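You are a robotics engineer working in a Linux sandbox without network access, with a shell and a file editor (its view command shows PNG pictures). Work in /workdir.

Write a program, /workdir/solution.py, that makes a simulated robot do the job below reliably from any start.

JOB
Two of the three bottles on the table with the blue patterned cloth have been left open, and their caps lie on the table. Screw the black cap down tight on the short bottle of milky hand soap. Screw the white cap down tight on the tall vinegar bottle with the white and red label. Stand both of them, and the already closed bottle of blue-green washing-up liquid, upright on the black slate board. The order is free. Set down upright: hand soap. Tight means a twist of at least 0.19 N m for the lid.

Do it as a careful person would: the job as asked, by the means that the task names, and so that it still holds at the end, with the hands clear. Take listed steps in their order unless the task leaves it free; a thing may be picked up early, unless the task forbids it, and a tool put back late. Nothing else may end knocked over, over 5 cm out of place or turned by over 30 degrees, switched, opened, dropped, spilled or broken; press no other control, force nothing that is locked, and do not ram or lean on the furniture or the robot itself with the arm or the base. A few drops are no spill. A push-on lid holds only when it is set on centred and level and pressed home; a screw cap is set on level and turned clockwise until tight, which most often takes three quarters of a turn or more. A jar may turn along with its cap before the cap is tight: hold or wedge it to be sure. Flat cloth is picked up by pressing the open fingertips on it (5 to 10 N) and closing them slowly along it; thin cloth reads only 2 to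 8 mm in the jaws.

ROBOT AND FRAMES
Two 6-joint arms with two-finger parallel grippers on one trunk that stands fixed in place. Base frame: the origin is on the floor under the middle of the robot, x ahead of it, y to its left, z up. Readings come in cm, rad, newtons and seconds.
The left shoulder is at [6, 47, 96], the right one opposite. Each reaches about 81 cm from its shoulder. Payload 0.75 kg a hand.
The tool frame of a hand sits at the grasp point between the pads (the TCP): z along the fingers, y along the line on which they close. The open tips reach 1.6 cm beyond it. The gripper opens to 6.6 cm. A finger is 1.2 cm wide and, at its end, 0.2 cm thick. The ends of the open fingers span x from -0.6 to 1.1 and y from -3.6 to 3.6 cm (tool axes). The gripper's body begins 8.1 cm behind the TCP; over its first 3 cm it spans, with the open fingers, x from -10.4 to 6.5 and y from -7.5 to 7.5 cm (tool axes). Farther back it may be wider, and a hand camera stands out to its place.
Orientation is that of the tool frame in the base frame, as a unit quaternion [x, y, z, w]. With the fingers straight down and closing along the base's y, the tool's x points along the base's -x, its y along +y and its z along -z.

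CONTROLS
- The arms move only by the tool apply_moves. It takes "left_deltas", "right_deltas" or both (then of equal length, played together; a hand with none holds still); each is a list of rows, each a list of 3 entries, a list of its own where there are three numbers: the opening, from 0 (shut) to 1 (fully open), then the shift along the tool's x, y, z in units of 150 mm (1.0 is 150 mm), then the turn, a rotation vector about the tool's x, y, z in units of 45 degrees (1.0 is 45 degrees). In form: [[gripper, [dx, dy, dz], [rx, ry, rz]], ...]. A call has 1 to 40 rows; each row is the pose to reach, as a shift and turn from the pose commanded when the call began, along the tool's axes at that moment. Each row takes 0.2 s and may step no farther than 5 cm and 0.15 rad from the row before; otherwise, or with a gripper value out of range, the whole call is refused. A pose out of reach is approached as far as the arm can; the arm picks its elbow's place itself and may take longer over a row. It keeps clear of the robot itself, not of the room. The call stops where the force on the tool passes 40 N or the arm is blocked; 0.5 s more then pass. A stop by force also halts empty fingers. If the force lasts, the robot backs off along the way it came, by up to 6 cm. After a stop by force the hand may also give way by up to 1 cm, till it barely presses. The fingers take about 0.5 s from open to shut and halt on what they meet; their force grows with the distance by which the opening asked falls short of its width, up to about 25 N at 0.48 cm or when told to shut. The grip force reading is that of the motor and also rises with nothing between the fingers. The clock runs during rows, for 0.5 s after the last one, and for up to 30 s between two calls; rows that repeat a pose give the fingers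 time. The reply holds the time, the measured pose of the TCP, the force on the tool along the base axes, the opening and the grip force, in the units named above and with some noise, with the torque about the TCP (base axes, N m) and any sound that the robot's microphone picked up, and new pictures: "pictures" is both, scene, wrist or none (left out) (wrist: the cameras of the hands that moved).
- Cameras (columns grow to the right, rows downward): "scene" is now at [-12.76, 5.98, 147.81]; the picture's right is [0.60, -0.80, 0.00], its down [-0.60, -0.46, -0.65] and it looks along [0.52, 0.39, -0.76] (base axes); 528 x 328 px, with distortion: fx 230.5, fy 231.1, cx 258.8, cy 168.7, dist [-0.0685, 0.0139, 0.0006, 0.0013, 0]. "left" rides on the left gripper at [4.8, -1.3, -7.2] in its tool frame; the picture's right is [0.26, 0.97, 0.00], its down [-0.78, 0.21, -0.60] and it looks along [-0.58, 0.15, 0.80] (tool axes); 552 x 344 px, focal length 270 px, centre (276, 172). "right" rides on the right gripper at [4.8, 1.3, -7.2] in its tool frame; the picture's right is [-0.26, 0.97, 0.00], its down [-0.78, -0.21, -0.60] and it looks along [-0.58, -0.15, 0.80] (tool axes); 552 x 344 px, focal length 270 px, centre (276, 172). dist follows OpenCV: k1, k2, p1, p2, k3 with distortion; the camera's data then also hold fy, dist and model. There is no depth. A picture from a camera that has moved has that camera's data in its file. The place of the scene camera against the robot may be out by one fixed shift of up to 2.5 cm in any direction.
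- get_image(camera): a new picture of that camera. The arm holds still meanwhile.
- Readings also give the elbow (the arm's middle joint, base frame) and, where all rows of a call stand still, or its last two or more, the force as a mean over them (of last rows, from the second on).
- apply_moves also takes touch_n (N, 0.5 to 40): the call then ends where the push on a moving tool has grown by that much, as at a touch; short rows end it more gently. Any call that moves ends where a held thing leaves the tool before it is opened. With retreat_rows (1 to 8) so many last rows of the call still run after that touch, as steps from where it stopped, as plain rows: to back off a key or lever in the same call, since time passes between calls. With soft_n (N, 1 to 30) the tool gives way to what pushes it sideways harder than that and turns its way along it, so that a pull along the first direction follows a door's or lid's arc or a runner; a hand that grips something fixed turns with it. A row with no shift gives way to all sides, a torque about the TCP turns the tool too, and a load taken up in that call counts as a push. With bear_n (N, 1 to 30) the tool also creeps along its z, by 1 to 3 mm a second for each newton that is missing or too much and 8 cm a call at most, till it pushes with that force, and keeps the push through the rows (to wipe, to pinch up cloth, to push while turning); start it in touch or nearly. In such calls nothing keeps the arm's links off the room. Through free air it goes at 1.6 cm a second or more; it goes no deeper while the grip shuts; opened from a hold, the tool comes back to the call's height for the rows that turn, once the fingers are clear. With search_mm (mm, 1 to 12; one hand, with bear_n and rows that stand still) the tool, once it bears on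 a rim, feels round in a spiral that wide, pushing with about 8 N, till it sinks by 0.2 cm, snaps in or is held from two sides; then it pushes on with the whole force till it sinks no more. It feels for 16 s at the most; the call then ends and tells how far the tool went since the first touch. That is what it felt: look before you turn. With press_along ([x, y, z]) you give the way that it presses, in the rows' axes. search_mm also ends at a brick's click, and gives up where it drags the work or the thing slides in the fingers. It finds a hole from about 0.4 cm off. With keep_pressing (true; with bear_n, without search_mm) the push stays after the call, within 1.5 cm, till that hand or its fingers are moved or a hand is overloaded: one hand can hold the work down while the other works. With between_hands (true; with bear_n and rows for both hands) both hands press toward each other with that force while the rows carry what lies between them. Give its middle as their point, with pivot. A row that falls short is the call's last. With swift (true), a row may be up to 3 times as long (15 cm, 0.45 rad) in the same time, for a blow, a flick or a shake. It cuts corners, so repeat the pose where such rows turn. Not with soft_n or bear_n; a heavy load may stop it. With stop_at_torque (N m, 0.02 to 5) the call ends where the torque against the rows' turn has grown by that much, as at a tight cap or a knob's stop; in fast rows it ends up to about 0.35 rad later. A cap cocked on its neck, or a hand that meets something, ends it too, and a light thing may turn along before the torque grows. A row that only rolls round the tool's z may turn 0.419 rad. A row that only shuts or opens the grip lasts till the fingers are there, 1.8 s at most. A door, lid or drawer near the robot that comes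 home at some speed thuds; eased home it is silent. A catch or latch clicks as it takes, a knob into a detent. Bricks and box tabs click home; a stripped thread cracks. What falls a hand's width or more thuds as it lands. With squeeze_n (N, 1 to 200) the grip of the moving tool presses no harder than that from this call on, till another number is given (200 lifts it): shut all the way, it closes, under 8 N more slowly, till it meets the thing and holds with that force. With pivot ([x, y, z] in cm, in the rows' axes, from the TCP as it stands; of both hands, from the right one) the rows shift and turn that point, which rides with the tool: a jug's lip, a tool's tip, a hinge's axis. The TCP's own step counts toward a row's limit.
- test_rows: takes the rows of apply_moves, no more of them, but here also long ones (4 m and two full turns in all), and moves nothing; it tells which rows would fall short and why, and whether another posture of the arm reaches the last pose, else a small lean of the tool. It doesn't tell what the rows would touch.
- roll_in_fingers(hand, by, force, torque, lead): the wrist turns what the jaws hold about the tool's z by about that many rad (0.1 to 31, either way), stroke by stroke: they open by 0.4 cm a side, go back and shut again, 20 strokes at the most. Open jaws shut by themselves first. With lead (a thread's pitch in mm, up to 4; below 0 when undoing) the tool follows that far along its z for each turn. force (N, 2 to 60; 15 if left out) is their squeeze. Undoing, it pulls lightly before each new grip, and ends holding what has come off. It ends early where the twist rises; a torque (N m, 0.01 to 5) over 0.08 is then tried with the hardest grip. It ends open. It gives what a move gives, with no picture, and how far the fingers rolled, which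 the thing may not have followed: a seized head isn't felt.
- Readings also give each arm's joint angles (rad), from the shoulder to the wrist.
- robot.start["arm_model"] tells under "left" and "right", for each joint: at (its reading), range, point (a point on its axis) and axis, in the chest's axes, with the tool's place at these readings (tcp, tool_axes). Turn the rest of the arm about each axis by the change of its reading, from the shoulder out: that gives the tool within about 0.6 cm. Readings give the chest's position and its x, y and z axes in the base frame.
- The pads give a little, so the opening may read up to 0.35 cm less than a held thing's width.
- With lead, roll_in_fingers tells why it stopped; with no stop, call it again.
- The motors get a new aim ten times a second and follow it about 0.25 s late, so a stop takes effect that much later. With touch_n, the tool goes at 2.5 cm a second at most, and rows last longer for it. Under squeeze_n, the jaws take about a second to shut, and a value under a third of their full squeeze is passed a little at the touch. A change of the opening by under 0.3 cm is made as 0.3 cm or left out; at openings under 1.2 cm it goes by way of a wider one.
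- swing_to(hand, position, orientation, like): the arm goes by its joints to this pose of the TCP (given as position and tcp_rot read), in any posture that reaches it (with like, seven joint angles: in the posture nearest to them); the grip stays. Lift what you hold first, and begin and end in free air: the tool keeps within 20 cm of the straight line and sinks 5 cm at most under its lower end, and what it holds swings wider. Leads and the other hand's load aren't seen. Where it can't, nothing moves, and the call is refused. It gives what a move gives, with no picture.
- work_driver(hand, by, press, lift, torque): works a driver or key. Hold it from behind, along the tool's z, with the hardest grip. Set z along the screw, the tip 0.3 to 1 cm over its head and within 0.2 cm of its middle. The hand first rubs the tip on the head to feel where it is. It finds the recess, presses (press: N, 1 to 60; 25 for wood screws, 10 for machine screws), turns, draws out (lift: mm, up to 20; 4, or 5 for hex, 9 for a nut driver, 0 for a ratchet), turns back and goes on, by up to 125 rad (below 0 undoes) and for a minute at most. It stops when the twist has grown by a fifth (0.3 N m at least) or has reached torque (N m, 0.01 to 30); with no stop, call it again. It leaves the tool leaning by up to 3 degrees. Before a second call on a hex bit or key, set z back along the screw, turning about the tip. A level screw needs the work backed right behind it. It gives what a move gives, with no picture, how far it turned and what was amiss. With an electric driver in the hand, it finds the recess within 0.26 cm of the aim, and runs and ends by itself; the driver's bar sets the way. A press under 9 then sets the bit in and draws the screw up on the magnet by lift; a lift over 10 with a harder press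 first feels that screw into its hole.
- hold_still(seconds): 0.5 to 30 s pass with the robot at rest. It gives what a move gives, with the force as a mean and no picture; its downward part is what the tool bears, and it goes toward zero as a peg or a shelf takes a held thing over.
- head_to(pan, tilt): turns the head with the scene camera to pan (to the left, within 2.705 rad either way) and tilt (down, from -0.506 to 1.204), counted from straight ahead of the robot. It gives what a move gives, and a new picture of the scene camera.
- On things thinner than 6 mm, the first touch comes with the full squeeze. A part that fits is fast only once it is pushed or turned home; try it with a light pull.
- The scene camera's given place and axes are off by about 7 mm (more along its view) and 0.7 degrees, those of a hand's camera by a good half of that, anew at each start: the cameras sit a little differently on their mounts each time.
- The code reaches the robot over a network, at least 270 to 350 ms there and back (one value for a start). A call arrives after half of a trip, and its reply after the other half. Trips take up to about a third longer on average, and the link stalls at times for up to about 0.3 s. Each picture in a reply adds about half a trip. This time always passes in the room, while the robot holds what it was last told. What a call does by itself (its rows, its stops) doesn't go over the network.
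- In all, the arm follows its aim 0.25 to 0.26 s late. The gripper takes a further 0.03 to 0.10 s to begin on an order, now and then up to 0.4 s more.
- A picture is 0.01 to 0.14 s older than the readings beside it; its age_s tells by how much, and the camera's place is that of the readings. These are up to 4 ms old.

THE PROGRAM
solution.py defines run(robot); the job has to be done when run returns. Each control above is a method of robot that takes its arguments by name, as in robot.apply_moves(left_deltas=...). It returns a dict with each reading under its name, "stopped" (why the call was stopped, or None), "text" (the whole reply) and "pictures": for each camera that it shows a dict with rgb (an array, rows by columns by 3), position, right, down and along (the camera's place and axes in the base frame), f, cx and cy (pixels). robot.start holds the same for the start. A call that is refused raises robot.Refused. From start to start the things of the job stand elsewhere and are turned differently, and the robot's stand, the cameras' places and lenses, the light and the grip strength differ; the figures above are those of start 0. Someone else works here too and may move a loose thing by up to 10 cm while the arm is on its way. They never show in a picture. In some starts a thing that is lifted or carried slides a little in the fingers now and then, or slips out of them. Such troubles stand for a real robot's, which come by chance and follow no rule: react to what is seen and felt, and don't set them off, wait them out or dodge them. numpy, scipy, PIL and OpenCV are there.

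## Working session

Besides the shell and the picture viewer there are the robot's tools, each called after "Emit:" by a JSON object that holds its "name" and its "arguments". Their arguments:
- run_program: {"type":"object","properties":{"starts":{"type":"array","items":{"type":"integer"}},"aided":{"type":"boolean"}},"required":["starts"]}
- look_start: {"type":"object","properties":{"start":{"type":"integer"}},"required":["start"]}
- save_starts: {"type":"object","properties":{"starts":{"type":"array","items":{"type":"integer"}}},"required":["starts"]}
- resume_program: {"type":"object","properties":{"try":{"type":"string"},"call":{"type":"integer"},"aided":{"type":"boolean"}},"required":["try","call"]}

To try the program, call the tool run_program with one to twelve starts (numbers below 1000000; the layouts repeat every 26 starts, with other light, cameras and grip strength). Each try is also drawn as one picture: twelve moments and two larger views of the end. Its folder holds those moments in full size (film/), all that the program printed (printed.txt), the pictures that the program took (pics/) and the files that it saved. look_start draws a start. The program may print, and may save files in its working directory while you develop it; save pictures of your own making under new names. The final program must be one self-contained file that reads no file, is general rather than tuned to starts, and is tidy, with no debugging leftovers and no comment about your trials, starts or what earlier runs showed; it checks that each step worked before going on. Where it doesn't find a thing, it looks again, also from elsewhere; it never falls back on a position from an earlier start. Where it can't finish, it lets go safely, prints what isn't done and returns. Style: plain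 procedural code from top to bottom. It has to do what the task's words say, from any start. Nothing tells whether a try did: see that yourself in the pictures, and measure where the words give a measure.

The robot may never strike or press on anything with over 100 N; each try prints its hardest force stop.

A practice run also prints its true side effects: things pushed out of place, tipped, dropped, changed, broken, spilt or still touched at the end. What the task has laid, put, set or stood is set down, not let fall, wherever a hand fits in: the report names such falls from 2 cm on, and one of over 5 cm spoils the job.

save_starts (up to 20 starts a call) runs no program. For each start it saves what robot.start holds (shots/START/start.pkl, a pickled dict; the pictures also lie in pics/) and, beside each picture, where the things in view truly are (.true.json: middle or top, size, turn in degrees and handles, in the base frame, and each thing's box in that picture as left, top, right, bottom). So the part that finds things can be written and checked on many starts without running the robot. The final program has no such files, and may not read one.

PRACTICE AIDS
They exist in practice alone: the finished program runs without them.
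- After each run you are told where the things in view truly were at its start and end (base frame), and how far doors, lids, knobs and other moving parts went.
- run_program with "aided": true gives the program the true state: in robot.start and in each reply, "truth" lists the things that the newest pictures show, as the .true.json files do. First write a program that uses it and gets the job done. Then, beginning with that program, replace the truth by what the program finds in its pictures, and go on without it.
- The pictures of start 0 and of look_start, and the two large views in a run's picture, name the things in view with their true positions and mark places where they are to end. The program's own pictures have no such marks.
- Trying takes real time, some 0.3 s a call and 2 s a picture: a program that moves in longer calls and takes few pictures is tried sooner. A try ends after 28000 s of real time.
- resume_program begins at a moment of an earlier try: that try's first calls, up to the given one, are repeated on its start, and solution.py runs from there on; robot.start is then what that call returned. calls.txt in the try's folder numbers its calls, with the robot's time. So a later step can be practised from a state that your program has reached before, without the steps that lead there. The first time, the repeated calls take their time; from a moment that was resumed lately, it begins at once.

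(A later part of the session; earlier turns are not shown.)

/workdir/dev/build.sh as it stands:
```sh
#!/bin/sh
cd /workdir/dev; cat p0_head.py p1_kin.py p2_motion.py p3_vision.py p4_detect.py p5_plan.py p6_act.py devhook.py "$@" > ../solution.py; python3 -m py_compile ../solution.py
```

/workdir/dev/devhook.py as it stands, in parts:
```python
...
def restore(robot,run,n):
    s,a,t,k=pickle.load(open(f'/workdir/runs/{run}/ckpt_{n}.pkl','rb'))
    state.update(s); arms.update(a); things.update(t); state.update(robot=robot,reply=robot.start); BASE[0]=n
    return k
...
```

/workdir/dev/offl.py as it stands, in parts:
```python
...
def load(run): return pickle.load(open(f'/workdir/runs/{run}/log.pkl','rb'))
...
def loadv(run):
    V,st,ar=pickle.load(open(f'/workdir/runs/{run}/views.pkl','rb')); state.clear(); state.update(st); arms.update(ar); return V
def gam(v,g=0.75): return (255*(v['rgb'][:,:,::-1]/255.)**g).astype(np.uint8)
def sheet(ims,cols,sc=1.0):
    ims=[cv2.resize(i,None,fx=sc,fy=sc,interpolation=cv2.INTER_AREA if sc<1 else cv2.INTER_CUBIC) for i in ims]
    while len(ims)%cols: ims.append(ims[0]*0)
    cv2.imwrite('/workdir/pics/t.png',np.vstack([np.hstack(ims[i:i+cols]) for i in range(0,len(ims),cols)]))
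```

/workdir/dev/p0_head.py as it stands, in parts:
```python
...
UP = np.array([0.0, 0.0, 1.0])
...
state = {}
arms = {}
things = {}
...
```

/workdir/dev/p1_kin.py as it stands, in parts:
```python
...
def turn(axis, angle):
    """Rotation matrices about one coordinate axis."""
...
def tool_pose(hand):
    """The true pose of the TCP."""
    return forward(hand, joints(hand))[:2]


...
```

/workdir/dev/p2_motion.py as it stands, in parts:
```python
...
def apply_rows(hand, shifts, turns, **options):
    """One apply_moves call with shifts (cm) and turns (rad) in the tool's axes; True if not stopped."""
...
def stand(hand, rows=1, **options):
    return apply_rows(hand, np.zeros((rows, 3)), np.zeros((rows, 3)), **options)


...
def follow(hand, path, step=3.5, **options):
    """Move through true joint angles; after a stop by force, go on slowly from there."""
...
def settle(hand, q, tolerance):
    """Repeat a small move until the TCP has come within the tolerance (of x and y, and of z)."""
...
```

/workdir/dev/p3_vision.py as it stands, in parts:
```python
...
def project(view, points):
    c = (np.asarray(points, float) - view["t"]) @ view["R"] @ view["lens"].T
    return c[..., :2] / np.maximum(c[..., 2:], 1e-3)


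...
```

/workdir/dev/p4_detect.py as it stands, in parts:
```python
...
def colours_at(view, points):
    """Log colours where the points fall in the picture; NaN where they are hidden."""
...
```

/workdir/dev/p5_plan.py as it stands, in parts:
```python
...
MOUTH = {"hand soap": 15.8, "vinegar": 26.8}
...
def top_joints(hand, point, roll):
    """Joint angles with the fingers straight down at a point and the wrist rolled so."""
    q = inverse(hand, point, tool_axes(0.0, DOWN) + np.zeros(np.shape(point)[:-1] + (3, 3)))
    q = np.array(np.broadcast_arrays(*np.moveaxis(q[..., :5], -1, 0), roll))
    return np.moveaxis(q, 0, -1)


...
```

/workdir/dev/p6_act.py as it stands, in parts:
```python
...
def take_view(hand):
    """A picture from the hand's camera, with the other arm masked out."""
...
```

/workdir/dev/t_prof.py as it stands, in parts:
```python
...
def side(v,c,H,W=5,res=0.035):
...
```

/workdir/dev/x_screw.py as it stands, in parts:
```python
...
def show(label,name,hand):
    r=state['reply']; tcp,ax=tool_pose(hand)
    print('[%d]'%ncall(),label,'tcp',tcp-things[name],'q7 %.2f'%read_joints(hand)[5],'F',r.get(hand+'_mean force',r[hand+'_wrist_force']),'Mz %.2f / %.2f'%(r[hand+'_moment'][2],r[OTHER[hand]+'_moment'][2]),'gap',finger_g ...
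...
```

```bash
cd /workdir/dev; python3 - <<'E'
from offl import *
np.set_printoptions(precision=3)
for run,rg in (('016_start4',range(23,36)),('017_start4',range(0,35))):
    L=load(run)
    for n in rg:
        c,r,a=L[n]
        R=Rotation.from_quat(r['left_tcp_rot']).as_matrix()
        print(n+(85 if run[2]=='6' else 120),r['time_s'],r['left_position'],np.delete(r['left_joint angles'],2),R[:,2],r['left_wrist_force'],r['left_moment'],a)
L=load('017_start4'); print(L[4][1]['text']); print(L[9][1]['text'])
E
```

```text
108 272.9 [34.27, 10.8, 96.41] [0.902 0.353 1.412 0.014 1.351 2.822] [ 0.005 -0.031 -1.   ] [-12.3, 14.8, -5.5] [-0.36, -0.21, 0.04] {}
109 273.9 [34.31, 10.75, 96.42] [0.902 0.354 1.408 0.014 1.351 2.822] [ 0.005 -0.031 -1.   ] [-10.8, 15.1, -5.2] [-0.35, -0.2, 0.03] {'pictures': 'wrist'}
110 281.0 [34.38, 10.8, 96.39] [ 0.899  0.353  1.41   0.016  1.349 -0.319] [ 0.006 -0.033 -0.999] [5.8, -7.0, -1.6] [0.26, 0.19, 0.04] {}
111 282.3 [34.35, 10.74, 96.4] [ 0.902  0.353  1.41   0.012  1.346 -0.319] [ 0.01  -0.034 -0.999] [11.6, -12.6, 1.8] [0.12, 0.2, 0.03] {}
112 283.5 [34.2, 10.9, 96.14] [ 0.902  0.353  1.419  0.014  1.346 -0.326] [ 0.005 -0.028 -1.   ] [10.2, -13.5, 0.0] [0.04, -0.06, -0.03] {}
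113 284.6 [34.17, 10.94, 96.16] [ 0.902  0.353  1.419  0.014  1.349 -0.326] [ 0.003 -0.027 -1.   ] [6.3, -6.1, -3.3] [-0.27, -0.34, -0.02] {'pictures': 'wrist'}
114 286.2 [34.22, 10.73, 94.81] [ 0.902  0.36   1.454  0.017  1.295 -0.323] [ 0.007 -0.039 -0.999] [2.4, -2.7, 6.5] [0.36, 0.19, -0.07] {}
115 287.5 [34.26, 10.83, 94.49] [ 0.899  0.365  1.457  0.019  1.29  -0.321] [ 0.003 -0.034 -0.999] [-0.8, -0.1, 4.4] [-0.12, -0.01, -0.05] {}
116 288.6 [34.34, 10.94, 94.43] [ 0.899  0.365  1.459  0.012  1.29  -0.321] [ 0.008 -0.03  -1.   ] [1.9, -1.8, 5.9] [0.14, 0.17, 0.01] {'pictures': 'wrist'}
117 295.5 [34.08, 10.87, 94.37] [0.902 0.367 1.459 0.017 1.295 2.817] [-0.    -0.024 -1.   ] [-2.7, 4.1, -1.2] [-0.11, -0.2, -0.03] {}
118 296.8 [34.25, 10.86, 94.5] [0.902 0.367 1.456 0.012 1.295 2.827] [ 0.008 -0.027 -1.   ] [-3.2, 3.2, -8.0] [-0.26, -0.12, 0.01] {}
119 297.8 [34.27, 10.84, 94.55] [0.902 0.365 1.454 0.012 1.295 2.827] [ 0.008 -0.027 -1.   ] [-3.3, 3.5, -7.1] [-0.28, -0.13, -0.05] {'pictures': 'wrist'}
120 299.1 [34.29, 10.81, 94.61] [0.902 0.365 1.452 0.012 1.295 2.827] [ 0.009 -0.028 -1.   ] [-1.7, 3.3, -7.7] [-0.27, -0.11, -0.01] {'pictures': 'wrist'}
120 298.9 [34.24, 10.92, 94.48] [0.901 0.367 1.456 0.016 1.297 2.824] [ 0.003 -0.027 -1.   ] [-0.7, -0.2, -5.4] [0.25, 0.13, -0.01] {}
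121 300.5 [34.39, 10.68, 93.62] [0.902 0.37  1.48  0.014 1.25  2.827] [ 0.016 -0.04  -0.999] [-0.2, 0.0, 3.9] [0.12, 0.1, -0.04] {}
122 301.8 [34.22, 10.85, 93.36] [0.902 0.375 1.48  0.014 1.258 2.822] [ 0.007 -0.029 -1.   ] [1.2, -1.1, 4.2] [-0.26, -0.28, 0.0] {}
123 302.9 [34.2, 10.87, 93.32] [0.902 0.375 1.482 0.014 1.258 2.822] [ 0.008 -0.027 -1.   ] [0.7, -1.0, 3.4] [-0.27, -0.32, -0.01] {'pictures': 'wrist'}
124 305.6 [34.22, 10.84, 93.07] [0.902 0.377 1.487 0.014 1.248 2.82 ] [ 0.008 -0.03  -1.   ] [0.3, -0.5, 9.0] [-0.08, -0.14, -0.03] {'bear_n': 6}
125 306.7 [34.2, 10.84, 93.07] [0.902 0.377 1.487 0.014 1.248 2.82 ] [ 0.008 -0.03  -1.   ] [-0.2, -0.5, 8.1] [-0.04, -0.06, 0.0] {'pictures': 'wrist'}
126 308.3 [34.43, 10.86, 93.04] [0.901 0.377 1.489 0.009 1.241 2.33 ] [ 0.015 -0.032 -0.999] [5.6, -6.1, 13.9] [0.36, 0.18, 0.0] {'bear_n': 5, 'stop_at_torque': 0.3}
127 309.8 [34.42, 10.68, 93.06] [0.902 0.377 1.489 0.01  1.234 1.836] [ 0.018 -0.04  -0.999] [3.1, -1.8, 9.6] [-0.23, -0.12, 0.08] {'bear_n': 5, 'stop_at_torque': 0.3}
128 311.2 [34.27, 10.46, 93.06] [0.906 0.377 1.489 0.016 1.232 1.33 ] [ 0.016 -0.044 -0.999] [0.9, -3.3, 9.7] [-0.1, -0.09, 0.04] {'bear_n': 5, 'stop_at_torque': 0.3}
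129 312.7 [33.97, 10.29, 93.06] [0.913 0.377 1.489 0.019 1.232 0.834] [ 0.012 -0.046 -0.999] [0.5, -4.2, 9.6] [-0.34, -0.17, 0.04] {'bear_n': 5, 'stop_at_torque': 0.3}
130 314.2 [33.57, 10.11, 93.02] [0.918 0.377 1.489 0.028 1.237 0.335] [ 0.005 -0.047 -0.999] [-1.6, -5.0, 12.6] [-0.3, 0.01, 0.08] {'bear_n': 5, 'stop_at_torque': 0.3}
131 315.6 [33.46, 10.12, 93.01] [ 0.918  0.377  1.491  0.03   1.241 -0.169] [-0.002 -0.046 -0.999] [0.6, -9.8, 14.4] [-0.03, 0.07, 0.08] {'bear_n': 5, 'stop_at_torque': 0.3}
132 317.1 [33.4, 10.28, 93.0] [ 0.918  0.377  1.491  0.028  1.248 -0.661] [-0.004 -0.038 -0.999] [-3.6, -3.3, 11.0] [-0.19, 0.0, 0.1] {'bear_n': 5, 'stop_at_torque': 0.3}
133 318.6 [33.26, 10.32, 93.01] [ 0.92   0.375  1.491  0.026  1.253 -1.155] [-0.007 -0.035 -0.999] [-5.6, -1.3, 12.2] [-0.08, 0.05, 0.18] {'bear_n': 5, 'stop_at_torque': 0.3}
134 320.1 [33.68, 10.77, 93.02] [ 0.913  0.375  1.491  0.014  1.257 -1.67 ] [ 0.    -0.023 -1.   ] [-1.6, 0.9, 5.5] [0.28, 0.33, 0.04] {'bear_n': 5, 'stop_at_torque': 0.3}
135 321.6 [33.99, 10.75, 92.96] [ 0.909  0.377  1.491  0.01   1.244 -2.168] [ 0.009 -0.03  -1.   ] [1.5, -3.5, 16.8] [0.64, 0.18, 0.08] {'bear_n': 5, 'stop_at_torque': 0.3}
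136 323.0 [34.15, 10.87, 92.94] [ 0.904  0.377  1.492  0.01   1.246 -2.67 ] [ 0.009 -0.026 -1.   ] [2.5, -2.4, 9.2] [0.08, -0.09, 0.03] {'bear_n': 5, 'stop_at_torque': 0.3}
137 324.1 [34.13, 10.87, 92.94] [ 0.904  0.377  1.492  0.012  1.246 -2.674] [ 0.008 -0.028 -1.   ] [1.5, -1.9, 10.3] [0.08, -0.11, 0.03] {'pictures': 'wrist'}
138 326.1 [34.08, 10.84, 92.98] [ 0.904  0.377  1.492  0.014  1.246 -2.674] [ 0.006 -0.03  -1.   ] [-2.1, 3.5, -1.4] [-0.21, -0.28, -0.01] {}
139 329.0 [34.04, 10.91, 92.57] [0.904 0.384 1.494 0.012 1.246 1.306] [ 0.002 -0.022 -1.   ] [-3.0, 2.5, 2.4] [-0.15, -0.22, -0.03] {}
140 330.1 [34.02, 10.91, 92.55] [0.904 0.384 1.494 0.014 1.246 1.311] [ 0.002 -0.02  -1.   ] [-3.1, 4.5, 1.6] [-0.17, -0.25, -0.04] {'pictures': 'wrist'}
141 331.9 [34.02, 10.94, 92.44] [0.904 0.384 1.496 0.014 1.244 1.321] [ 0.002 -0.02  -1.   ] [4.8, -3.8, 5.4] [0.26, 0.32, -0.03] {}
142 333.4 [34.03, 10.82, 92.41] [0.906 0.384 1.497 0.012 1.239 1.035] [ 0.006 -0.024 -1.   ] [0.4, -0.7, 11.4] [0.34, 0.41, 0.08] {'bear_n': 4, 'stop_at_torque': 0.3}
143 335.0 [33.98, 10.66, 92.42] [0.906 0.384 1.497 0.019 1.232 0.723] [ 0.003 -0.032 -0.999] [-2.6, 0.9, 6.4] [-0.15, -0.15, 0.04] {'bear_n': 4, 'stop_at_torque': 0.3}
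144 336.6 [33.89, 10.47, 92.41] [0.911 0.384 1.497 0.017 1.229 0.429] [ 0.006 -0.034 -0.999] [2.8, -6.8, 12.6] [0.32, 0.2, 0.05] {'bear_n': 4, 'stop_at_torque': 0.3}
145 338.1 [33.76, 10.38, 92.4] [0.913 0.384 1.497 0.023 1.229 0.131] [ 0.002 -0.038 -0.999] [2.6, -9.4, 10.0] [0.1, 0.07, 0.04] {'bear_n': 4, 'stop_at_torque': 0.3}
146 339.5 [33.66, 10.41, 92.4] [ 0.915  0.384  1.497  0.019  1.232 -0.168] [ 0.003 -0.034 -0.999] [-0.2, -5.5, 9.0] [0.05, 0.0, 0.02] {'bear_n': 4, 'stop_at_torque': 0.3}
147 341.0 [33.56, 10.35, 92.42] [ 0.916  0.384  1.497  0.024  1.232 -0.469] [-0.001 -0.036 -0.999] [-2.8, -2.0, 6.5] [-0.17, -0.13, 0.09] {'bear_n': 4, 'stop_at_torque': 0.3}
148 342.5 [33.46, 10.31, 92.43] [ 0.916  0.384  1.497  0.028  1.234 -0.773] [-0.006 -0.038 -0.999] [-1.9, -4.3, 9.9] [-0.07, -0.17, 0.08] {'bear_n': 4, 'stop_at_torque': 0.3}
149 344.0 [33.45, 10.32, 92.45] [ 0.916  0.384  1.499  0.026  1.234 -1.07 ] [-0.005 -0.037 -0.999] [4.1, -11.6, 14.2] [0.21, 0.29, 0.17] {'bear_n': 4, 'stop_at_torque': 0.3}
150 345.4 [33.87, 10.7, 92.43] [ 0.909  0.384  1.499  0.016  1.236 -1.379] [ 0.002 -0.028 -1.   ] [-3.1, 1.6, 4.1] [-0.17, -0.24, -0.01] {'bear_n': 4, 'stop_at_torque': 0.3}
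151 346.9 [33.89, 10.65, 92.41] [ 0.909  0.384  1.499  0.016  1.232 -1.669] [ 0.005 -0.03  -1.   ] [-1.2, -0.6, 8.6] [0.13, 0.31, 0.07] {'bear_n': 4, 'stop_at_torque': 0.3}
152 348.4 [33.93, 10.58, 92.4] [ 0.909  0.384  1.499  0.017  1.229 -1.976] [ 0.004 -0.034 -0.999] [1.6, -5.4, 12.8] [0.28, 0.19, 0.0] {'bear_n': 4, 'stop_at_torque': 0.3}
153 349.9 [33.93, 10.58, 92.4] [ 0.909  0.384  1.499  0.016  1.229 -2.274] [ 0.005 -0.032 -0.999] [-3.5, -0.4, 6.7] [-0.1, -0.14, 0.0] {'bear_n': 4, 'stop_at_torque': 0.3}
154 350.9 [33.93, 10.58, 92.4] [ 0.909  0.384  1.499  0.016  1.229 -2.278] [ 0.005 -0.032 -0.999] [-4.2, 2.0, 6.8] [-0.17, -0.21, 0.03] {'pictures': 'wrist'}
time_s: 305.6
left_position: [34.22, 10.84, 93.07]
left_tcp_rot: [0.82, -0.572, 0.012, 0.01]
left_wrist_force: [0.3, -0.5, 9.0]
left_mean force: [2.56, -3.17, 10.97]
left_moment: [-0.08, -0.14, -0.03]
left_finger_gap: 2.84
left_grip_force: 33.2
left_joint angles: [0.902, 0.377, 0.0, 1.487, 0.014, 1.248, 2.82]
left_elbow: [16.31, 34.01, 121.69]
right_position: [33.18, 11.28, 81.48]
right_tcp_rot: [0.747, 0.409, 0.442, -0.281]
right_wrist_force: [-0.8, -1.9, 4.7]
right_mean force: [-0.95, -1.7, 3.85]
right_moment: [-0.04, 0.05, -0.07]
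right_finger_gap: 6.08
right_grip_force: 33.0
right_joint angles: [1.159, 0.813, 0.0, 1.569, -2.904, 0.354, -0.119]
right_elbow: [16.41, -23.31, 112.3]
left joints allow a turn about the tool's z of: [5.76, -0.175]
chest position: [-0.04, 0.01, 96.01]
chest axes: [[1.0, 0.0, 0.0002], [0.0, 1.0, 0.0001], [-0.0002, -0.0001, 1.0]]
head pan, tilt: [0.002, 0.902]
stops so far: 1, the hardest at 40 N
time_s: 312.7
left_position: [33.97, 10.29, 93.06]
left_tcp_rot: [0.036, 0.999, -0.023, 0.007]
left_wrist_force: [0.5, -4.2, 9.6]
left_moment: [-0.34, -0.17, 0.04]
left_finger_gap: 2.84
left_grip_force: 32.6
left_joint angles: [0.913, 0.377, 0.0, 1.489, 0.019, 1.232, 0.834]
left_elbow: [16.1, 33.89, 121.71]
right_position: [33.02, 11.37, 81.45]
right_tcp_rot: [0.742, 0.418, 0.444, -0.278]
right_wrist_force: [-0.7, 0.9, 2.6]
right_moment: [-0.22, -0.25, -0.01]
right_finger_gap: 6.08
right_grip_force: 33.2
right_joint angles: [1.162, 0.815, 0.0, 1.569, -2.908, 0.354, -0.133]
right_elbow: [16.3, -23.2, 112.19]
left joints allow a turn about the tool's z of: [3.84, -2.094]
chest position: [-0.02, 0.01, 96.01]
chest axes: [[1.0, 0.0, 0.0], [0.0, 1.0, 0.0], [0.0, 0.0, 1.0]]
head pan, tilt: [0.002, 0.902]
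stops so far: 1, the hardest at 40 N
```

View /workdir/pics/t.png

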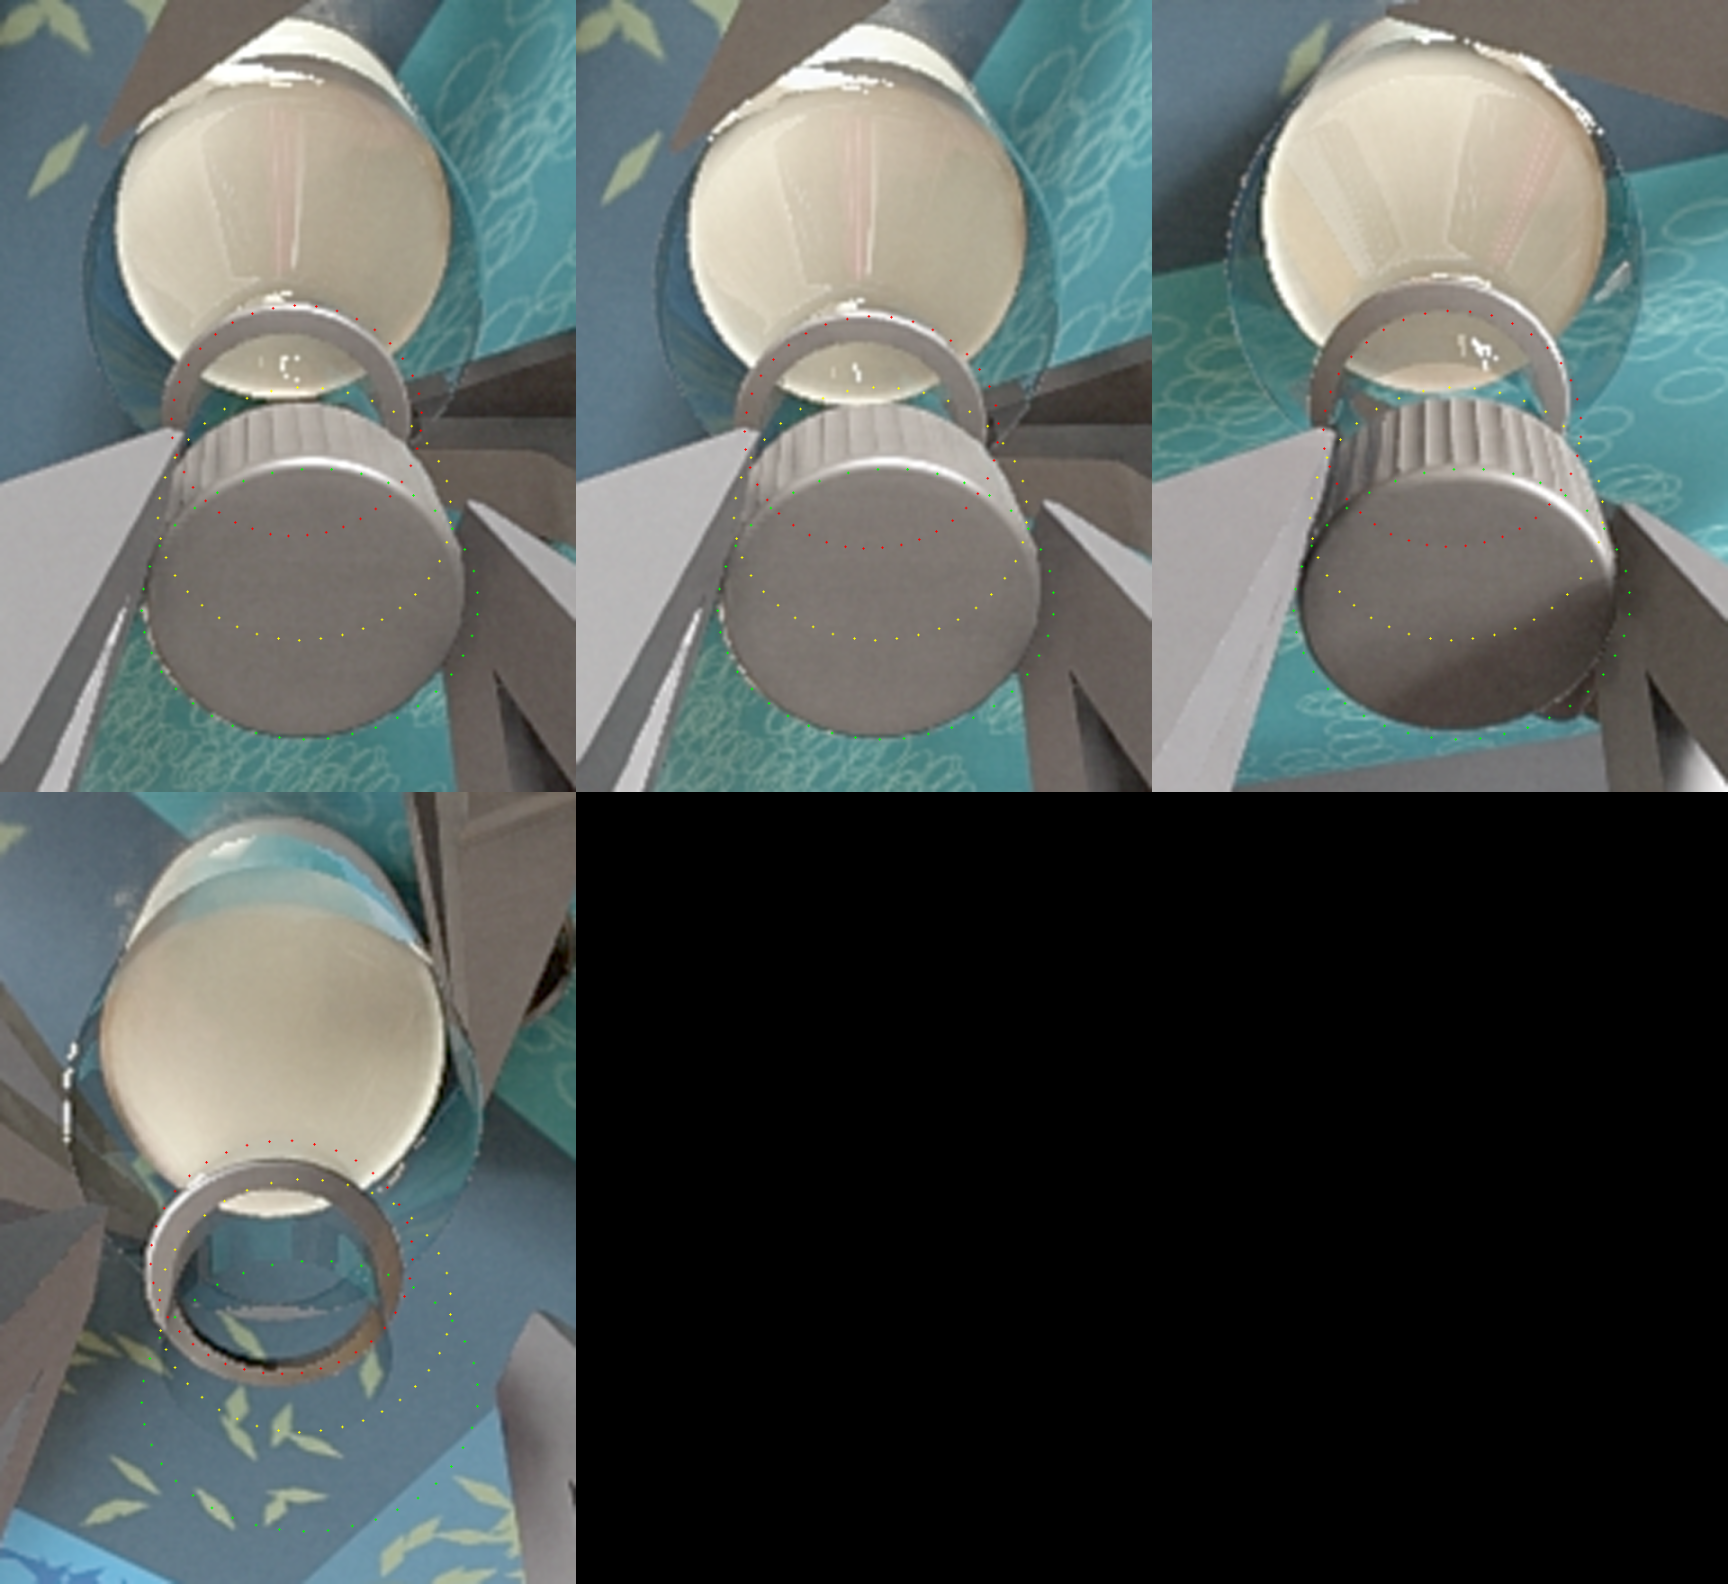

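```bash
cd /workdir/dev; python3 - <<'E'
from offl import *
L=load('017_start4')
for n in range(4): print([t for t in L[n][1].get('truth',[]) if t['name']=='lid' and abs(t['centre'][0]-34)<2])
E
sed -n '1,/^def main/p' x_screw.py | head -n -1 > x_lib.py
cat > x_search.py <<'E'
def main(robot):
    restore(robot,'016_start4',120)
    name='hand soap'; hand='left'; holder='right'
    take_view(hand); show('start',name,hand)
    for off in ([0.15,0,0],[0.3,0,0],[0.15,0.25,0],[-0.1,0,0],[0.15,-0.4,0]):
        print('--- offset',off)
        q=top_joints(hand, things[name] + off + (MOUTH[name] + 2.8) * UP, 2.8)
        follow(hand,q,0.6); settle(hand,q,(0.08,0.3)); take_view(hand); show('over',name,hand)
        stand(hand,6,bear_n=4,pictures='wrist'); show('bear',name,hand)
        if (tool_pose(hand)[0]-things[name])[2]>17.3:
            stand(hand,4,bear_n=5,search_mm=4); print(state['reply']['text'][:200].replace('\n','|'),state['reply']['stopped'],[l for l in state['reply']['text'].split('\n') if ':' not in l[:25] or len(l)>90])
        take_view(hand); show('set',name,hand)
        apply_rows(hand,np.outer([-0.5,-1.2,-2,-2.5],[0,0,1]),np.zeros((4,3))); arms[hand]['lead']=np.zeros(6)
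E
./build.sh x_lib.py x_search.py
```

```text
[{'name': 'lid', 'centre': [34.4, 11.5, 93.0], 'size': [3.0, 3.0, 1.6], 'yaw': 114.0, 'tilt': 8, 'foot_top_z': [92.0, 94.0]}]
[{'name': 'lid', 'centre': [34.5, 11.2, 92.2], 'size': [3.0, 3.0, 1.6], 'yaw': 114.0, 'tilt': 7, 'foot_top_z': [91.2, 93.2]}]
[{'name': 'lid', 'centre': [34.4, 11.4, 91.9], 'size': [3.0, 3.0, 1.6], 'yaw': 114.0, 'tilt': 8, 'foot_top_z': [90.9, 92.9]}]
[{'name': 'lid', 'centre': [34.3, 11.5, 91.9], 'size': [3.0, 3.0, 1.6], 'yaw': 114.0, 'tilt': 8, 'foot_top_z': [90.9, 92.9]}]
```

Emit:
{"name": "resume_program", "arguments": {"try": "016_start4", "call": 120, "aided": true}}

```text
start 4: the program ran to its end; ended at 417 s after 40 calls; force stops 0; side effects: hand soap is still touched; hand soap/cap is still touched; picture: runs/018_start4/film.png
truly, at the start (base frame, cm): washing-up liquid bottle middle [27.8, -3.7, 84.8], turned -110.0 degrees; slate board middle [58.5, 4.8, 75.8], turned -178.0 degrees; hand soap bottle middle [37.0, 19.0, 82.8], turned 0.0 degrees; vinegar cleaner bottle middle [37.0, -9.0, 88.3], turned 0.0 degrees; lid middle [27.8, -3.7, 94.2], turned -110.0 degrees; lid middle [27.0, -12.0, 75.7], turned 0.0 degrees; lid middle [27.0, 22.0, 75.7], turned 0.0 degrees
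truly, at the end (base frame, cm): washing-up liquid bottle middle [65.0, 4.7, 86.6], turned -70.0 degrees; slate board middle [58.5, 4.8, 75.8], turned -178.0 degrees; hand soap bottle middle [33.6, 11.6, 82.8], turned 1.0 degrees; vinegar cleaner bottle middle [37.0, -9.0, 88.3], turned 0.0 degrees; lid middle [34.5, 10.6, 91.9], turned 113.0 degrees; lid middle [27.0, -12.0, 75.7], turned 0.0 degrees; lid middle [65.0, 4.7, 96.0], turned -70.0 degrees
n about the tool's z of: [5.76, -0.175]", 'the left tool went since the first touch: [-0.36, -0.45, -0.92]', 'stopped in row 4 (left hand): it sank and bears again, or is held from two sides; the commanded pose is now the measured one']
[143] set tcp [-0.18 -0.37 16.78] q7 2.85 F [3.35, -3.06, 1.38] Mz -0.02 / -0.11 gap 2.84 bottle [34.3, 11.3, 82.9] t2 y0.0 | lid [34.3, 11.0, 90.6] t2 y114.0
--- offset [-0.1, 0, 0]
[149] over tcp [-0.14  0.01 18.43] q7 2.82 F [-4.46, 5.04, 0.54] Mz 0.06 / 0.04 gap 2.84 bottle [34.2, 11.3, 82.9] t2 y1.0 | lid [34.3, 11.4, 92.3] t2 y113.0
[150] bear tcp [ 0.02 -0.14 17.72] q7 2.82 F [2.56, -3.57, 9.32] Mz -0.02 / 0.07 gap 2.84 bottle [34.3, 11.3, 82.9] t2 y0.0 | lid [34.4, 11.3, 91.5] t1 y113.0
   [151] stopped: stopped in row 4 (left hand): it sank and bears again, or is held from two sides; the commanded pose is now the measured one
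time_s: 387.1|left_position: [33.49, 10.93, 91.98]|left_tcp_rot: [0.821, -0.57, 0.017, 0.008]|left_wrist_force: [4.4, -4.2, 4.8]|left_mean force: [1.35, -0.64, 11.55]|left_moment: [0.18, 0.46, -0.03]| stopped in row 4 (left hand): it sank and bears again, or is held from two sides; the commanded pose is now the measured one ["left joints allow a turn about the tool's z of: [5.76, -0.175]", 'the left tool went since the first touch: [-0.78, 0.21, -0.98]', 'stopped in row 4 (left hand): it sank and bears again, or is held from two sides; the commanded pose is now the measured one']
[152] set tcp [-0.77  0.08 16.74] q7 2.84 F [4.71, -4.66, 4.39] Mz -0.02 / -0.10 gap 2.84 bottle [33.7, 11.6, 82.8] t1 y1.0 | lid [33.7, 11.5, 90.6] t1 y113.0
--- offset [0.15, -0.4, 0]
[156] over tcp [ 0.22 -0.47 18.86] q7 2.82 F [-9.3, 12.59, -0.93] Mz 0.02 / 0.02 gap 2.84 bottle [33.6, 11.6, 82.8] t0 y1.0 | lid [34.6, 10.9, 92.7] t1 y113.0
[157] bear tcp [ 0.48 -0.85 17.68] q7 2.82 F [-1.08, 1.47, 4.3] Mz -0.01 / 0.01 gap 2.84 bottle [33.6, 11.6, 82.8] t0 y1.0 | lid [34.9, 10.5, 91.5] t1 y113.0
time_s: 414.0|left_position: [35.0, 9.73, 92.85]|left_tcp_rot: [0.818, -0.575, 0.027, 0.013]|left_wrist_force: [8.1, -5.8, 16.1]|left_mean force: [-1.18, -0.05, 11.55]|left_moment: [0.43, 0.51, -0.07] None ["left joints allow a turn about the tool's z of: [5.76, -0.175]", 'the left tool went since the first touch: [0.24, -0.29, -0.09]']
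[159] set tcp [ 0.63 -1.25 17.56] q7 2.82 F [6.15, -4.85, 15.53] Mz -0.07 / -0.17 gap 2.84 bottle [33.7, 11.5, 82.8] t1 y1.0 | lid [35.0, 10.2, 91.4] t5 y112.0
real 256 [(24, 204), (16, 52)]
```

```bash
cd /workdir/dev; cut -c1-400 ../runs/018_start4/printed.txt
```

```text
[121] start tcp [ 0.01  0.04 19.3 ] q7 2.82 F [0.02, -0.43, -5.29] Mz -0.05 / -0.06 gap 2.84 bottle [34.5, 11.4, 82.8] t1 y0.0 | lid [34.4, 11.5, 93.1] t8 y114.0
--- offset [0.15, 0, 0]
[124] over tcp [ 0.14  0.08 18.41] q7 2.82 F [-4.05, 3.84, 1.15] Mz 0.04 / -0.04 gap 2.84 bottle [34.5, 11.4, 82.8] t1 y0.0 | lid [34.5, 11.5, 92.2] t8 y114.0
[125] bear tcp [ 0.31 -0.05 17.84] q7 2.82 F [1.63, -3.17, 9.05] Mz -0.05 / -0.06 gap 2.84 bottle [34.5, 11.3, 82.8] t1 y0.0 | lid [34.7, 11.4, 91.7] t8 y114.0
   [126] stopped: stopped in row 4 (left hand): it sank and bears again, or is held from two sides; the commanded pose is now the measured one
time_s: 310.1|left_position: [34.6, 10.7, 92.15]|left_tcp_rot: [0.822, -0.57, 0.013, 0.011]|left_wrist_force: [3.2, -3.9, 3.4]|left_mean force: [2.37, -3.43, 10.84]|left_moment: [0.06, 0.18, -0.04]|le stopped in row 4 (left hand): it sank and bears again, or is held from two sides; the commanded pose is now the measured one ["left joints allow a turn about the tool's z of: [5.76, -0.175]", 'the le
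[127] set tcp [ 0.34 -0.16 16.91] q7 2.82 F [3.79, -3.34, 2.99] Mz 0.00 / -0.12 gap 2.84 bottle [34.6, 11.3, 82.8] t1 y0.0 | lid [34.8, 11.2, 90.7] t7 y114.0
--- offset [0.3, 0, 0]
[132] over tcp [ 0.22  0.01 18.67] q7 2.82 F [-0.43, 1.15, 2.59] Mz 0.01 / 0.04 gap 2.84 bottle [34.4, 11.4, 82.8] t1 y1.0 | lid [34.6, 11.4, 92.5] t7 y114.0
[133] bear tcp [ 0.19 -0.07 17.37] q7 2.82 F [2.83, -3.1, 6.96] Mz 0.00 / -0.05 gap 2.84 bottle [34.4, 11.4, 82.8] t1 y1.0 | lid [34.6, 11.4, 91.2] t7 y114.0
time_s: 338.4|left_position: [34.55, 10.45, 91.99]|left_tcp_rot: [0.823, -0.568, 0.018, 0.004]|left_wrist_force: [13.2, -9.0, 16.0]|left_mean force: [-0.87, -0.46, 11.43]|left_moment: [0.28, 0.11, 0.0 None ["left joints allow a turn about the tool's z of: [5.76, -0.175]", 'the left tool went since the first touch: [0.07, -0.26, -0.15]']
[135] set tcp [ 0.27 -0.4  16.74] q7 2.85 F [13.4, -7.7, 15.89] Mz 0.02 / -0.12 gap 2.84 bottle [34.6, 11.2, 82.8] t1 y0.0 | lid [34.7, 11.0, 90.6] t2 y114.0
--- offset [0.15, 0.25, 0]
[140] over tcp [ 0.08  0.27 18.65] q7 2.82 F [-0.05, 1.03, 1.53] Mz -0.01 / 0.05 gap 2.84 bottle [34.4, 11.3, 82.9] t2 y0.0 | lid [34.5, 11.6, 92.5] t1 y114.0
[141] bear tcp [ 0.19  0.08 17.71] q7 2.82 F [1.78, -1.57, 6.0] Mz 0.01 / 0.09 gap 2.84 bottle [34.4, 11.3, 82.9] t2 y0.0 | lid [34.6, 11.5, 91.6] t1 y114.0
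   [142] stopped: stopped in row 4 (left hand): it sank and bears again, or is held from two sides; the commanded pose is now the measured one
time_s: 361.6|left_position: [34.08, 10.48, 92.01]|left_tcp_rot: [0.824, -0.567, 0.018, 0.005]|left_wrist_force: [2.4, -2.8, 2.3]|left_mean force: [0.81, 1.35, 11.12]|left_moment: [0.08, 0.14, -0.04]| stopped in row 4 (left hand): it sank and bears again, or is held from two sides; the commanded pose is now the measured one ["left joints allow a turn about the tool's z of: [5.76, -0.175]", 'the le
[143] set tcp [-0.18 -0.37 16.78] q7 2.85 F [3.35, -3.06, 1.38] Mz -0.02 / -0.11 gap 2.84 bottle [34.3, 11.3, 82.9] t2 y0.0 | lid [34.3, 11.0, 90.6] t2 y114.0
--- offset [-0.1, 0, 0]
[149] over tcp [-0.14  0.01 18.43] q7 2.82 F [-4.46, 5.04, 0.54] Mz 0.06 / 0.04 gap 2.84 bottle [34.2, 11.3, 82.9] t2 y1.0 | lid [34.3, 11.4, 92.3] t2 y113.0
[150] bear tcp [ 0.02 -0.14 17.72] q7 2.82 F [2.56, -3.57, 9.32] Mz -0.02 / 0.07 gap 2.84 bottle [34.3, 11.3, 82.9] t2 y0.0 | lid [34.4, 11.3, 91.5] t1 y113.0
   [151] stopped: stopped in row 4 (left hand): it sank and bears again, or is held from two sides; the commanded pose is now the measured one
time_s: 387.1|left_position: [33.49, 10.93, 91.98]|left_tcp_rot: [0.821, -0.57, 0.017, 0.008]|left_wrist_force: [4.4, -4.2, 4.8]|left_mean force: [1.35, -0.64, 11.55]|left_moment: [0.18, 0.46, -0.03]| stopped in row 4 (left hand): it sank and bears again, or is held from two sides; the commanded pose is now the measured one ["left joints allow a turn about the tool's z of: [5.76, -0.175]", 'the le
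[152] set tcp [-0.77  0.08 16.74] q7 2.84 F [4.71, -4.66, 4.39] Mz -0.02 / -0.10 gap 2.84 bottle [33.7, 11.6, 82.8] t1 y1.0 | lid [33.7, 11.5, 90.6] t1 y113.0
--- offset [0.15, -0.4, 0]
[156] over tcp [ 0.22 -0.47 18.86] q7 2.82 F [-9.3, 12.59, -0.93] Mz 0.02 / 0.02 gap 2.84 bottle [33.6, 11.6, 82.8] t0 y1.0 | lid [34.6, 10.9, 92.7] t1 y113.0
[157] bear tcp [ 0.48 -0.85 17.68] q7 2.82 F [-1.08, 1.47, 4.3] Mz -0.01 / 0.01 gap 2.84 bottle [33.6, 11.6, 82.8] t0 y1.0 | lid [34.9, 10.5, 91.5] t1 y113.0
time_s: 414.0|left_position: [35.0, 9.73, 92.85]|left_tcp_rot: [0.818, -0.575, 0.027, 0.013]|left_wrist_force: [8.1, -5.8, 16.1]|left_mean force: [-1.18, -0.05, 11.55]|left_moment: [0.43, 0.51, -0.07] None ["left joints allow a turn about the tool's z of: [5.76, -0.175]", 'the left tool went since the first touch: [0.24, -0.29, -0.09]']
[159] set tcp [ 0.63 -1.25 17.56] q7 2.82 F [6.15, -4.85, 15.53] Mz -0.07 / -0.17 gap 2.84 bottle [33.7, 11.5, 82.8] t1 y1.0 | lid [35.0, 10.2, 91.4] t5 y112.0
real 256 [(24, 204), (16, 52)]
```

```bash
cd /workdir/dev; cat >> p4_detect.py <<'E'


# Edges as arcs round an upright axis: radius, height, and the span of angles from the near side.
CAP_EDGES = [(1.45, 0.0, 0, 70), (1.40, 1.6, 0, 70), (1.44, 1.55, 110, 180)]
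RING_EDGES = [(1.47, -0.2, 0, 80), (1.47, 0.2, 100, 180), (1.27, 0.2, 0, 80), (1.27, -0.2, 100, 180)]


def edge_strength(view, centres, axes, edges, width):
    """How much the colour changes across the edges, for each centre and direction of the axis."""
    radius, height, angle = np.array([(r, h, sign * a) for r, h, first, last in edges for sign in (-1, 1)
                                      for a in np.radians(np.arange(first + 4, last, 8))]).T[..., None]
    across = np.cross(axes, view["t"] - centres)
    across /= np.linalg.norm(across, axis=1, keepdims=True)
    normals = np.cos(angle) * np.cross(across, axes)[:, None] + np.sin(angle) * across[:, None]
    points = centres[:, None] + height * axes[:, None] + radius * normals
    step = normals * width * np.linalg.norm(view["t"] - centres[0]) / view["lens"][0, 0]
    change = colours_at(view, points + step) - colours_at(view, points - step)
    strength = np.tanh(np.linalg.norm(change, axis=-1) / 0.6)
    return np.nansum(strength, 1) / (np.isfinite(strength).sum(1) + 10)


def fit_edges(view, centre, frame, edges, spread):
    """Fit a shift along the frame's axes and a lean about its y; returns them and the edges' strength."""
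    best, spread = np.zeros(4), np.array(spread)
    for scale, width in ((1.0, 2.5), (0.3, 1.5), (0.15, 1.0), (0.08, 1.0)):
        trials = best + scale * spread * state["random"].uniform(-1, 1, (3000, 4))
        axes = turn(1, trials[:, 3])[..., 2] @ frame.T
        strength = edge_strength(view, centre + trials[:, :3] @ frame.T, axes, edges, width)
        best = trials[(strength - 0.03 * ((trials / spread) ** 2).sum(1)).argmax()]
    return best, strength.max()
E
cat > t_ring.py <<'E'
from offl import *
run=sys.argv[1]; V=loadv(run); idx=eval('np.r_['+sys.argv[2]+']'); name=sys.argv[3]
RING={'hand soap':14.1,'vinegar':25.0}
a=np.linspace(0,2*np.pi,40); C=np.c_[np.cos(a),np.sin(a),0*a]
ims=[];S=4
for i in idx:
    v=V[i]; v.pop('log',None); tcp,ax=v['pose']; foot=v['things'][name]
    x0,y0=200,0
    im=cv2.resize(gam(v,0.6)[y0:y0+200,x0:x0+160],None,fx=S,fy=S,interpolation=cv2.INTER_CUBIC)
    def dr(P,c):
        for p in (project(v,P)-[x0,y0]+0.5)*S-0.5: cv2.circle(im,tuple(int(round(k)) for k in p),1,c,-1)
    def dre(c,axis,edges,col):
        ac=np.cross(axis,v['t']-c); ac/=np.linalg.norm(ac); ne=np.cross(ac,axis)
        for r,h,f,l in edges:
            an=np.radians(np.r_[f+4:l:8]); an=np.r_[an,-an][:,None]
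            dr(c+h*axis+r*(np.cos(an)*ne+np.sin(an)*ac),col)
    fr=ax@turn(0,np.pi); t=time.time()
    b,s=fit_edges(v,tcp+1.85*ax[:,2],fr,CAP_EDGES,[0.6,0.3,0.5,0.25])
    cb=tcp+1.85*ax[:,2]+fr@b[:3]; axis=fr@turn(1,b[3])[:,2]
    dre(cb,axis,CAP_EDGES,(0,255,0))
    hull=cv2.convexHull(project(v,np.vstack([cb+1.6*C@fr.T,cb+1.6*axis+1.6*C@fr.T])).astype(np.int32))
    cv2.fillConvexPoly(v['mask'],hull,0); v.pop('log')
    b2,s2=fit_edges(v,foot+RING[name]*UP,np.eye(3),RING_EDGES,[1.0,1.0,0.4,1e-3])
    rc=foot+RING[name]*UP+b2[:3]; dre(rc,UP,RING_EDGES,(0,0,255))
    print(i,v['call'],'cap',b,'%.2f'%s,'ring',b2[:3],'%.2f'%s2,'cap-ring',cb-rc,'tool',(cb-rc)@ax,'%.2fs'%(time.time()-t))
    ims.append(im)
sheet(ims,4,0.7)
E
python3 t_ring.py 016_start4 4,7,8,9,10,11 'hand soap'; python3 t_ring.py 018_start4 0:11 'hand soap'
```

```text
4 97 cap [-0.08 -0.   -0.05 -0.01] 0.69 ring [ 0.03 -0.08 -0.11] 0.67 cap-ring [-0.71  2.04  5.13] tool [-2.18  0.   -5.13] 0.40s
7 106 cap [-0.07  0.02 -0.03 -0.  ] 0.65 ring [-0.03  0.02 -0.15] 0.48 cap-ring [-0.79  2.01  5.13] tool [-2.18  0.09 -5.12] 0.43s
8 109 cap [-0.05  0.02 -0.01 -0.01] 0.62 ring [ 0.01  0.06 -0.09] 0.52 cap-ring [ 0.07 -0.11  5.31] tool [ 0.13 -0.03 -5.31] 0.44s
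9 113 cap [-0.13  0.   -0.17 -0.02] 0.41 ring [ 0.06  0.12 -0.03] 0.70 cap-ring [-0.09 -0.15  4.84] tool [-0.09 -0.15 -4.84] 0.42s
10 116 cap [-0.11 -0.02 -0.04  0.19] 0.39 ring [ 0.08  0.09 -0.09] 0.66 cap-ring [ 0.06 -0.1   3.29] tool [-0.11  0.03 -3.29] 0.43s
11 119 cap [-0.06 -0.   -0.03 -0.01] 0.59 ring [ 0.09  0.17 -0.05] 0.50 cap-ring [-0.09 -0.13  3.39] tool [ 0.09  0.12 -3.39] 0.41s
0 121 cap [-0.22  0.02 -0.06  0.13] 0.57 ring [ 0.07  0.19 -0.05] 0.52 cap-ring [-0.11  0.07  3.34] tool [-0.11  0.09 -3.34] 0.51s
1 124 cap [-0.21  0.02 -0.05  0.13] 0.54 ring [0.13 0.14 0.1 ] 0.51 cap-ring [-0.05  0.16  2.31] tool [-0.18 -0.   -2.31] 0.46s
2 127 cap [-0.16  0.04 -0.02  0.1 ] 0.51 ring [ 0.2   0.16 -0.01] 0.44 cap-ring [ 0.13 -0.16  0.95] tool [ 0.19 -0.07 -0.95] 0.42s
3 132 cap [-0.12  0.05  0.    0.08] 0.51 ring [ 0.01  0.22 -0.04] 0.52 cap-ring [ 0.22 -0.08  2.76] tool [ 0.14 -0.19 -2.76] 0.41s
4 135 cap [ 0.3   0.16  0.38 -0.06] 0.55 ring [ 1.09 -0.44 -0.02] 0.13 cap-ring [-0.55 -0.19  1.2 ] tool [ 0.    0.56 -1.21] 0.42s
5 140 cap [-0.05  0.01 -0.06 -0.01] 0.60 ring [-0.13 -0.11 -0.05] 0.48 cap-ring [0.2  0.43 2.69] tool [-0.34 -0.33 -2.69] 0.42s
6 143 cap [-0.1   0.05 -0.06  0.01] 0.52 ring [-0.26 -0.24  0.09] 0.33 cap-ring [ 0.13 -0.02  0.68] tool [ 0.06 -0.12 -0.68] 0.41s
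7 149 cap [-0.07  0.03 -0.06  0.01] 0.59 ring [-0.29 -0.05 -0.04] 0.50 cap-ring [0.16 0.14 2.46] tool [-0.09 -0.19 -2.46] 0.42s
8 152 cap [-0.09  0.02 -0.07  0.02] 0.54 ring [-0.79  0.31 -0.06] 0.37 cap-ring [ 0.04 -0.14  0.77] tool [ 0.15 -0.   -0.77] 0.43s
9 156 cap [-0.08  0.01 -0.11 -0.03] 0.47 ring [ 1.11 -0.39 -0.01] 0.22 cap-ring [-0.89 -0.02  2.81] tool [-0.24  0.84 -2.81] 0.44s
10 159 cap [-0.22  0.01 -0.05  0.12] 0.47 ring [ 1.28 -1.2  -0.07] 0.20 cap-ring [-0.67  0.12  1.62] tool [-0.27  0.58 -1.64] 0.42s
```

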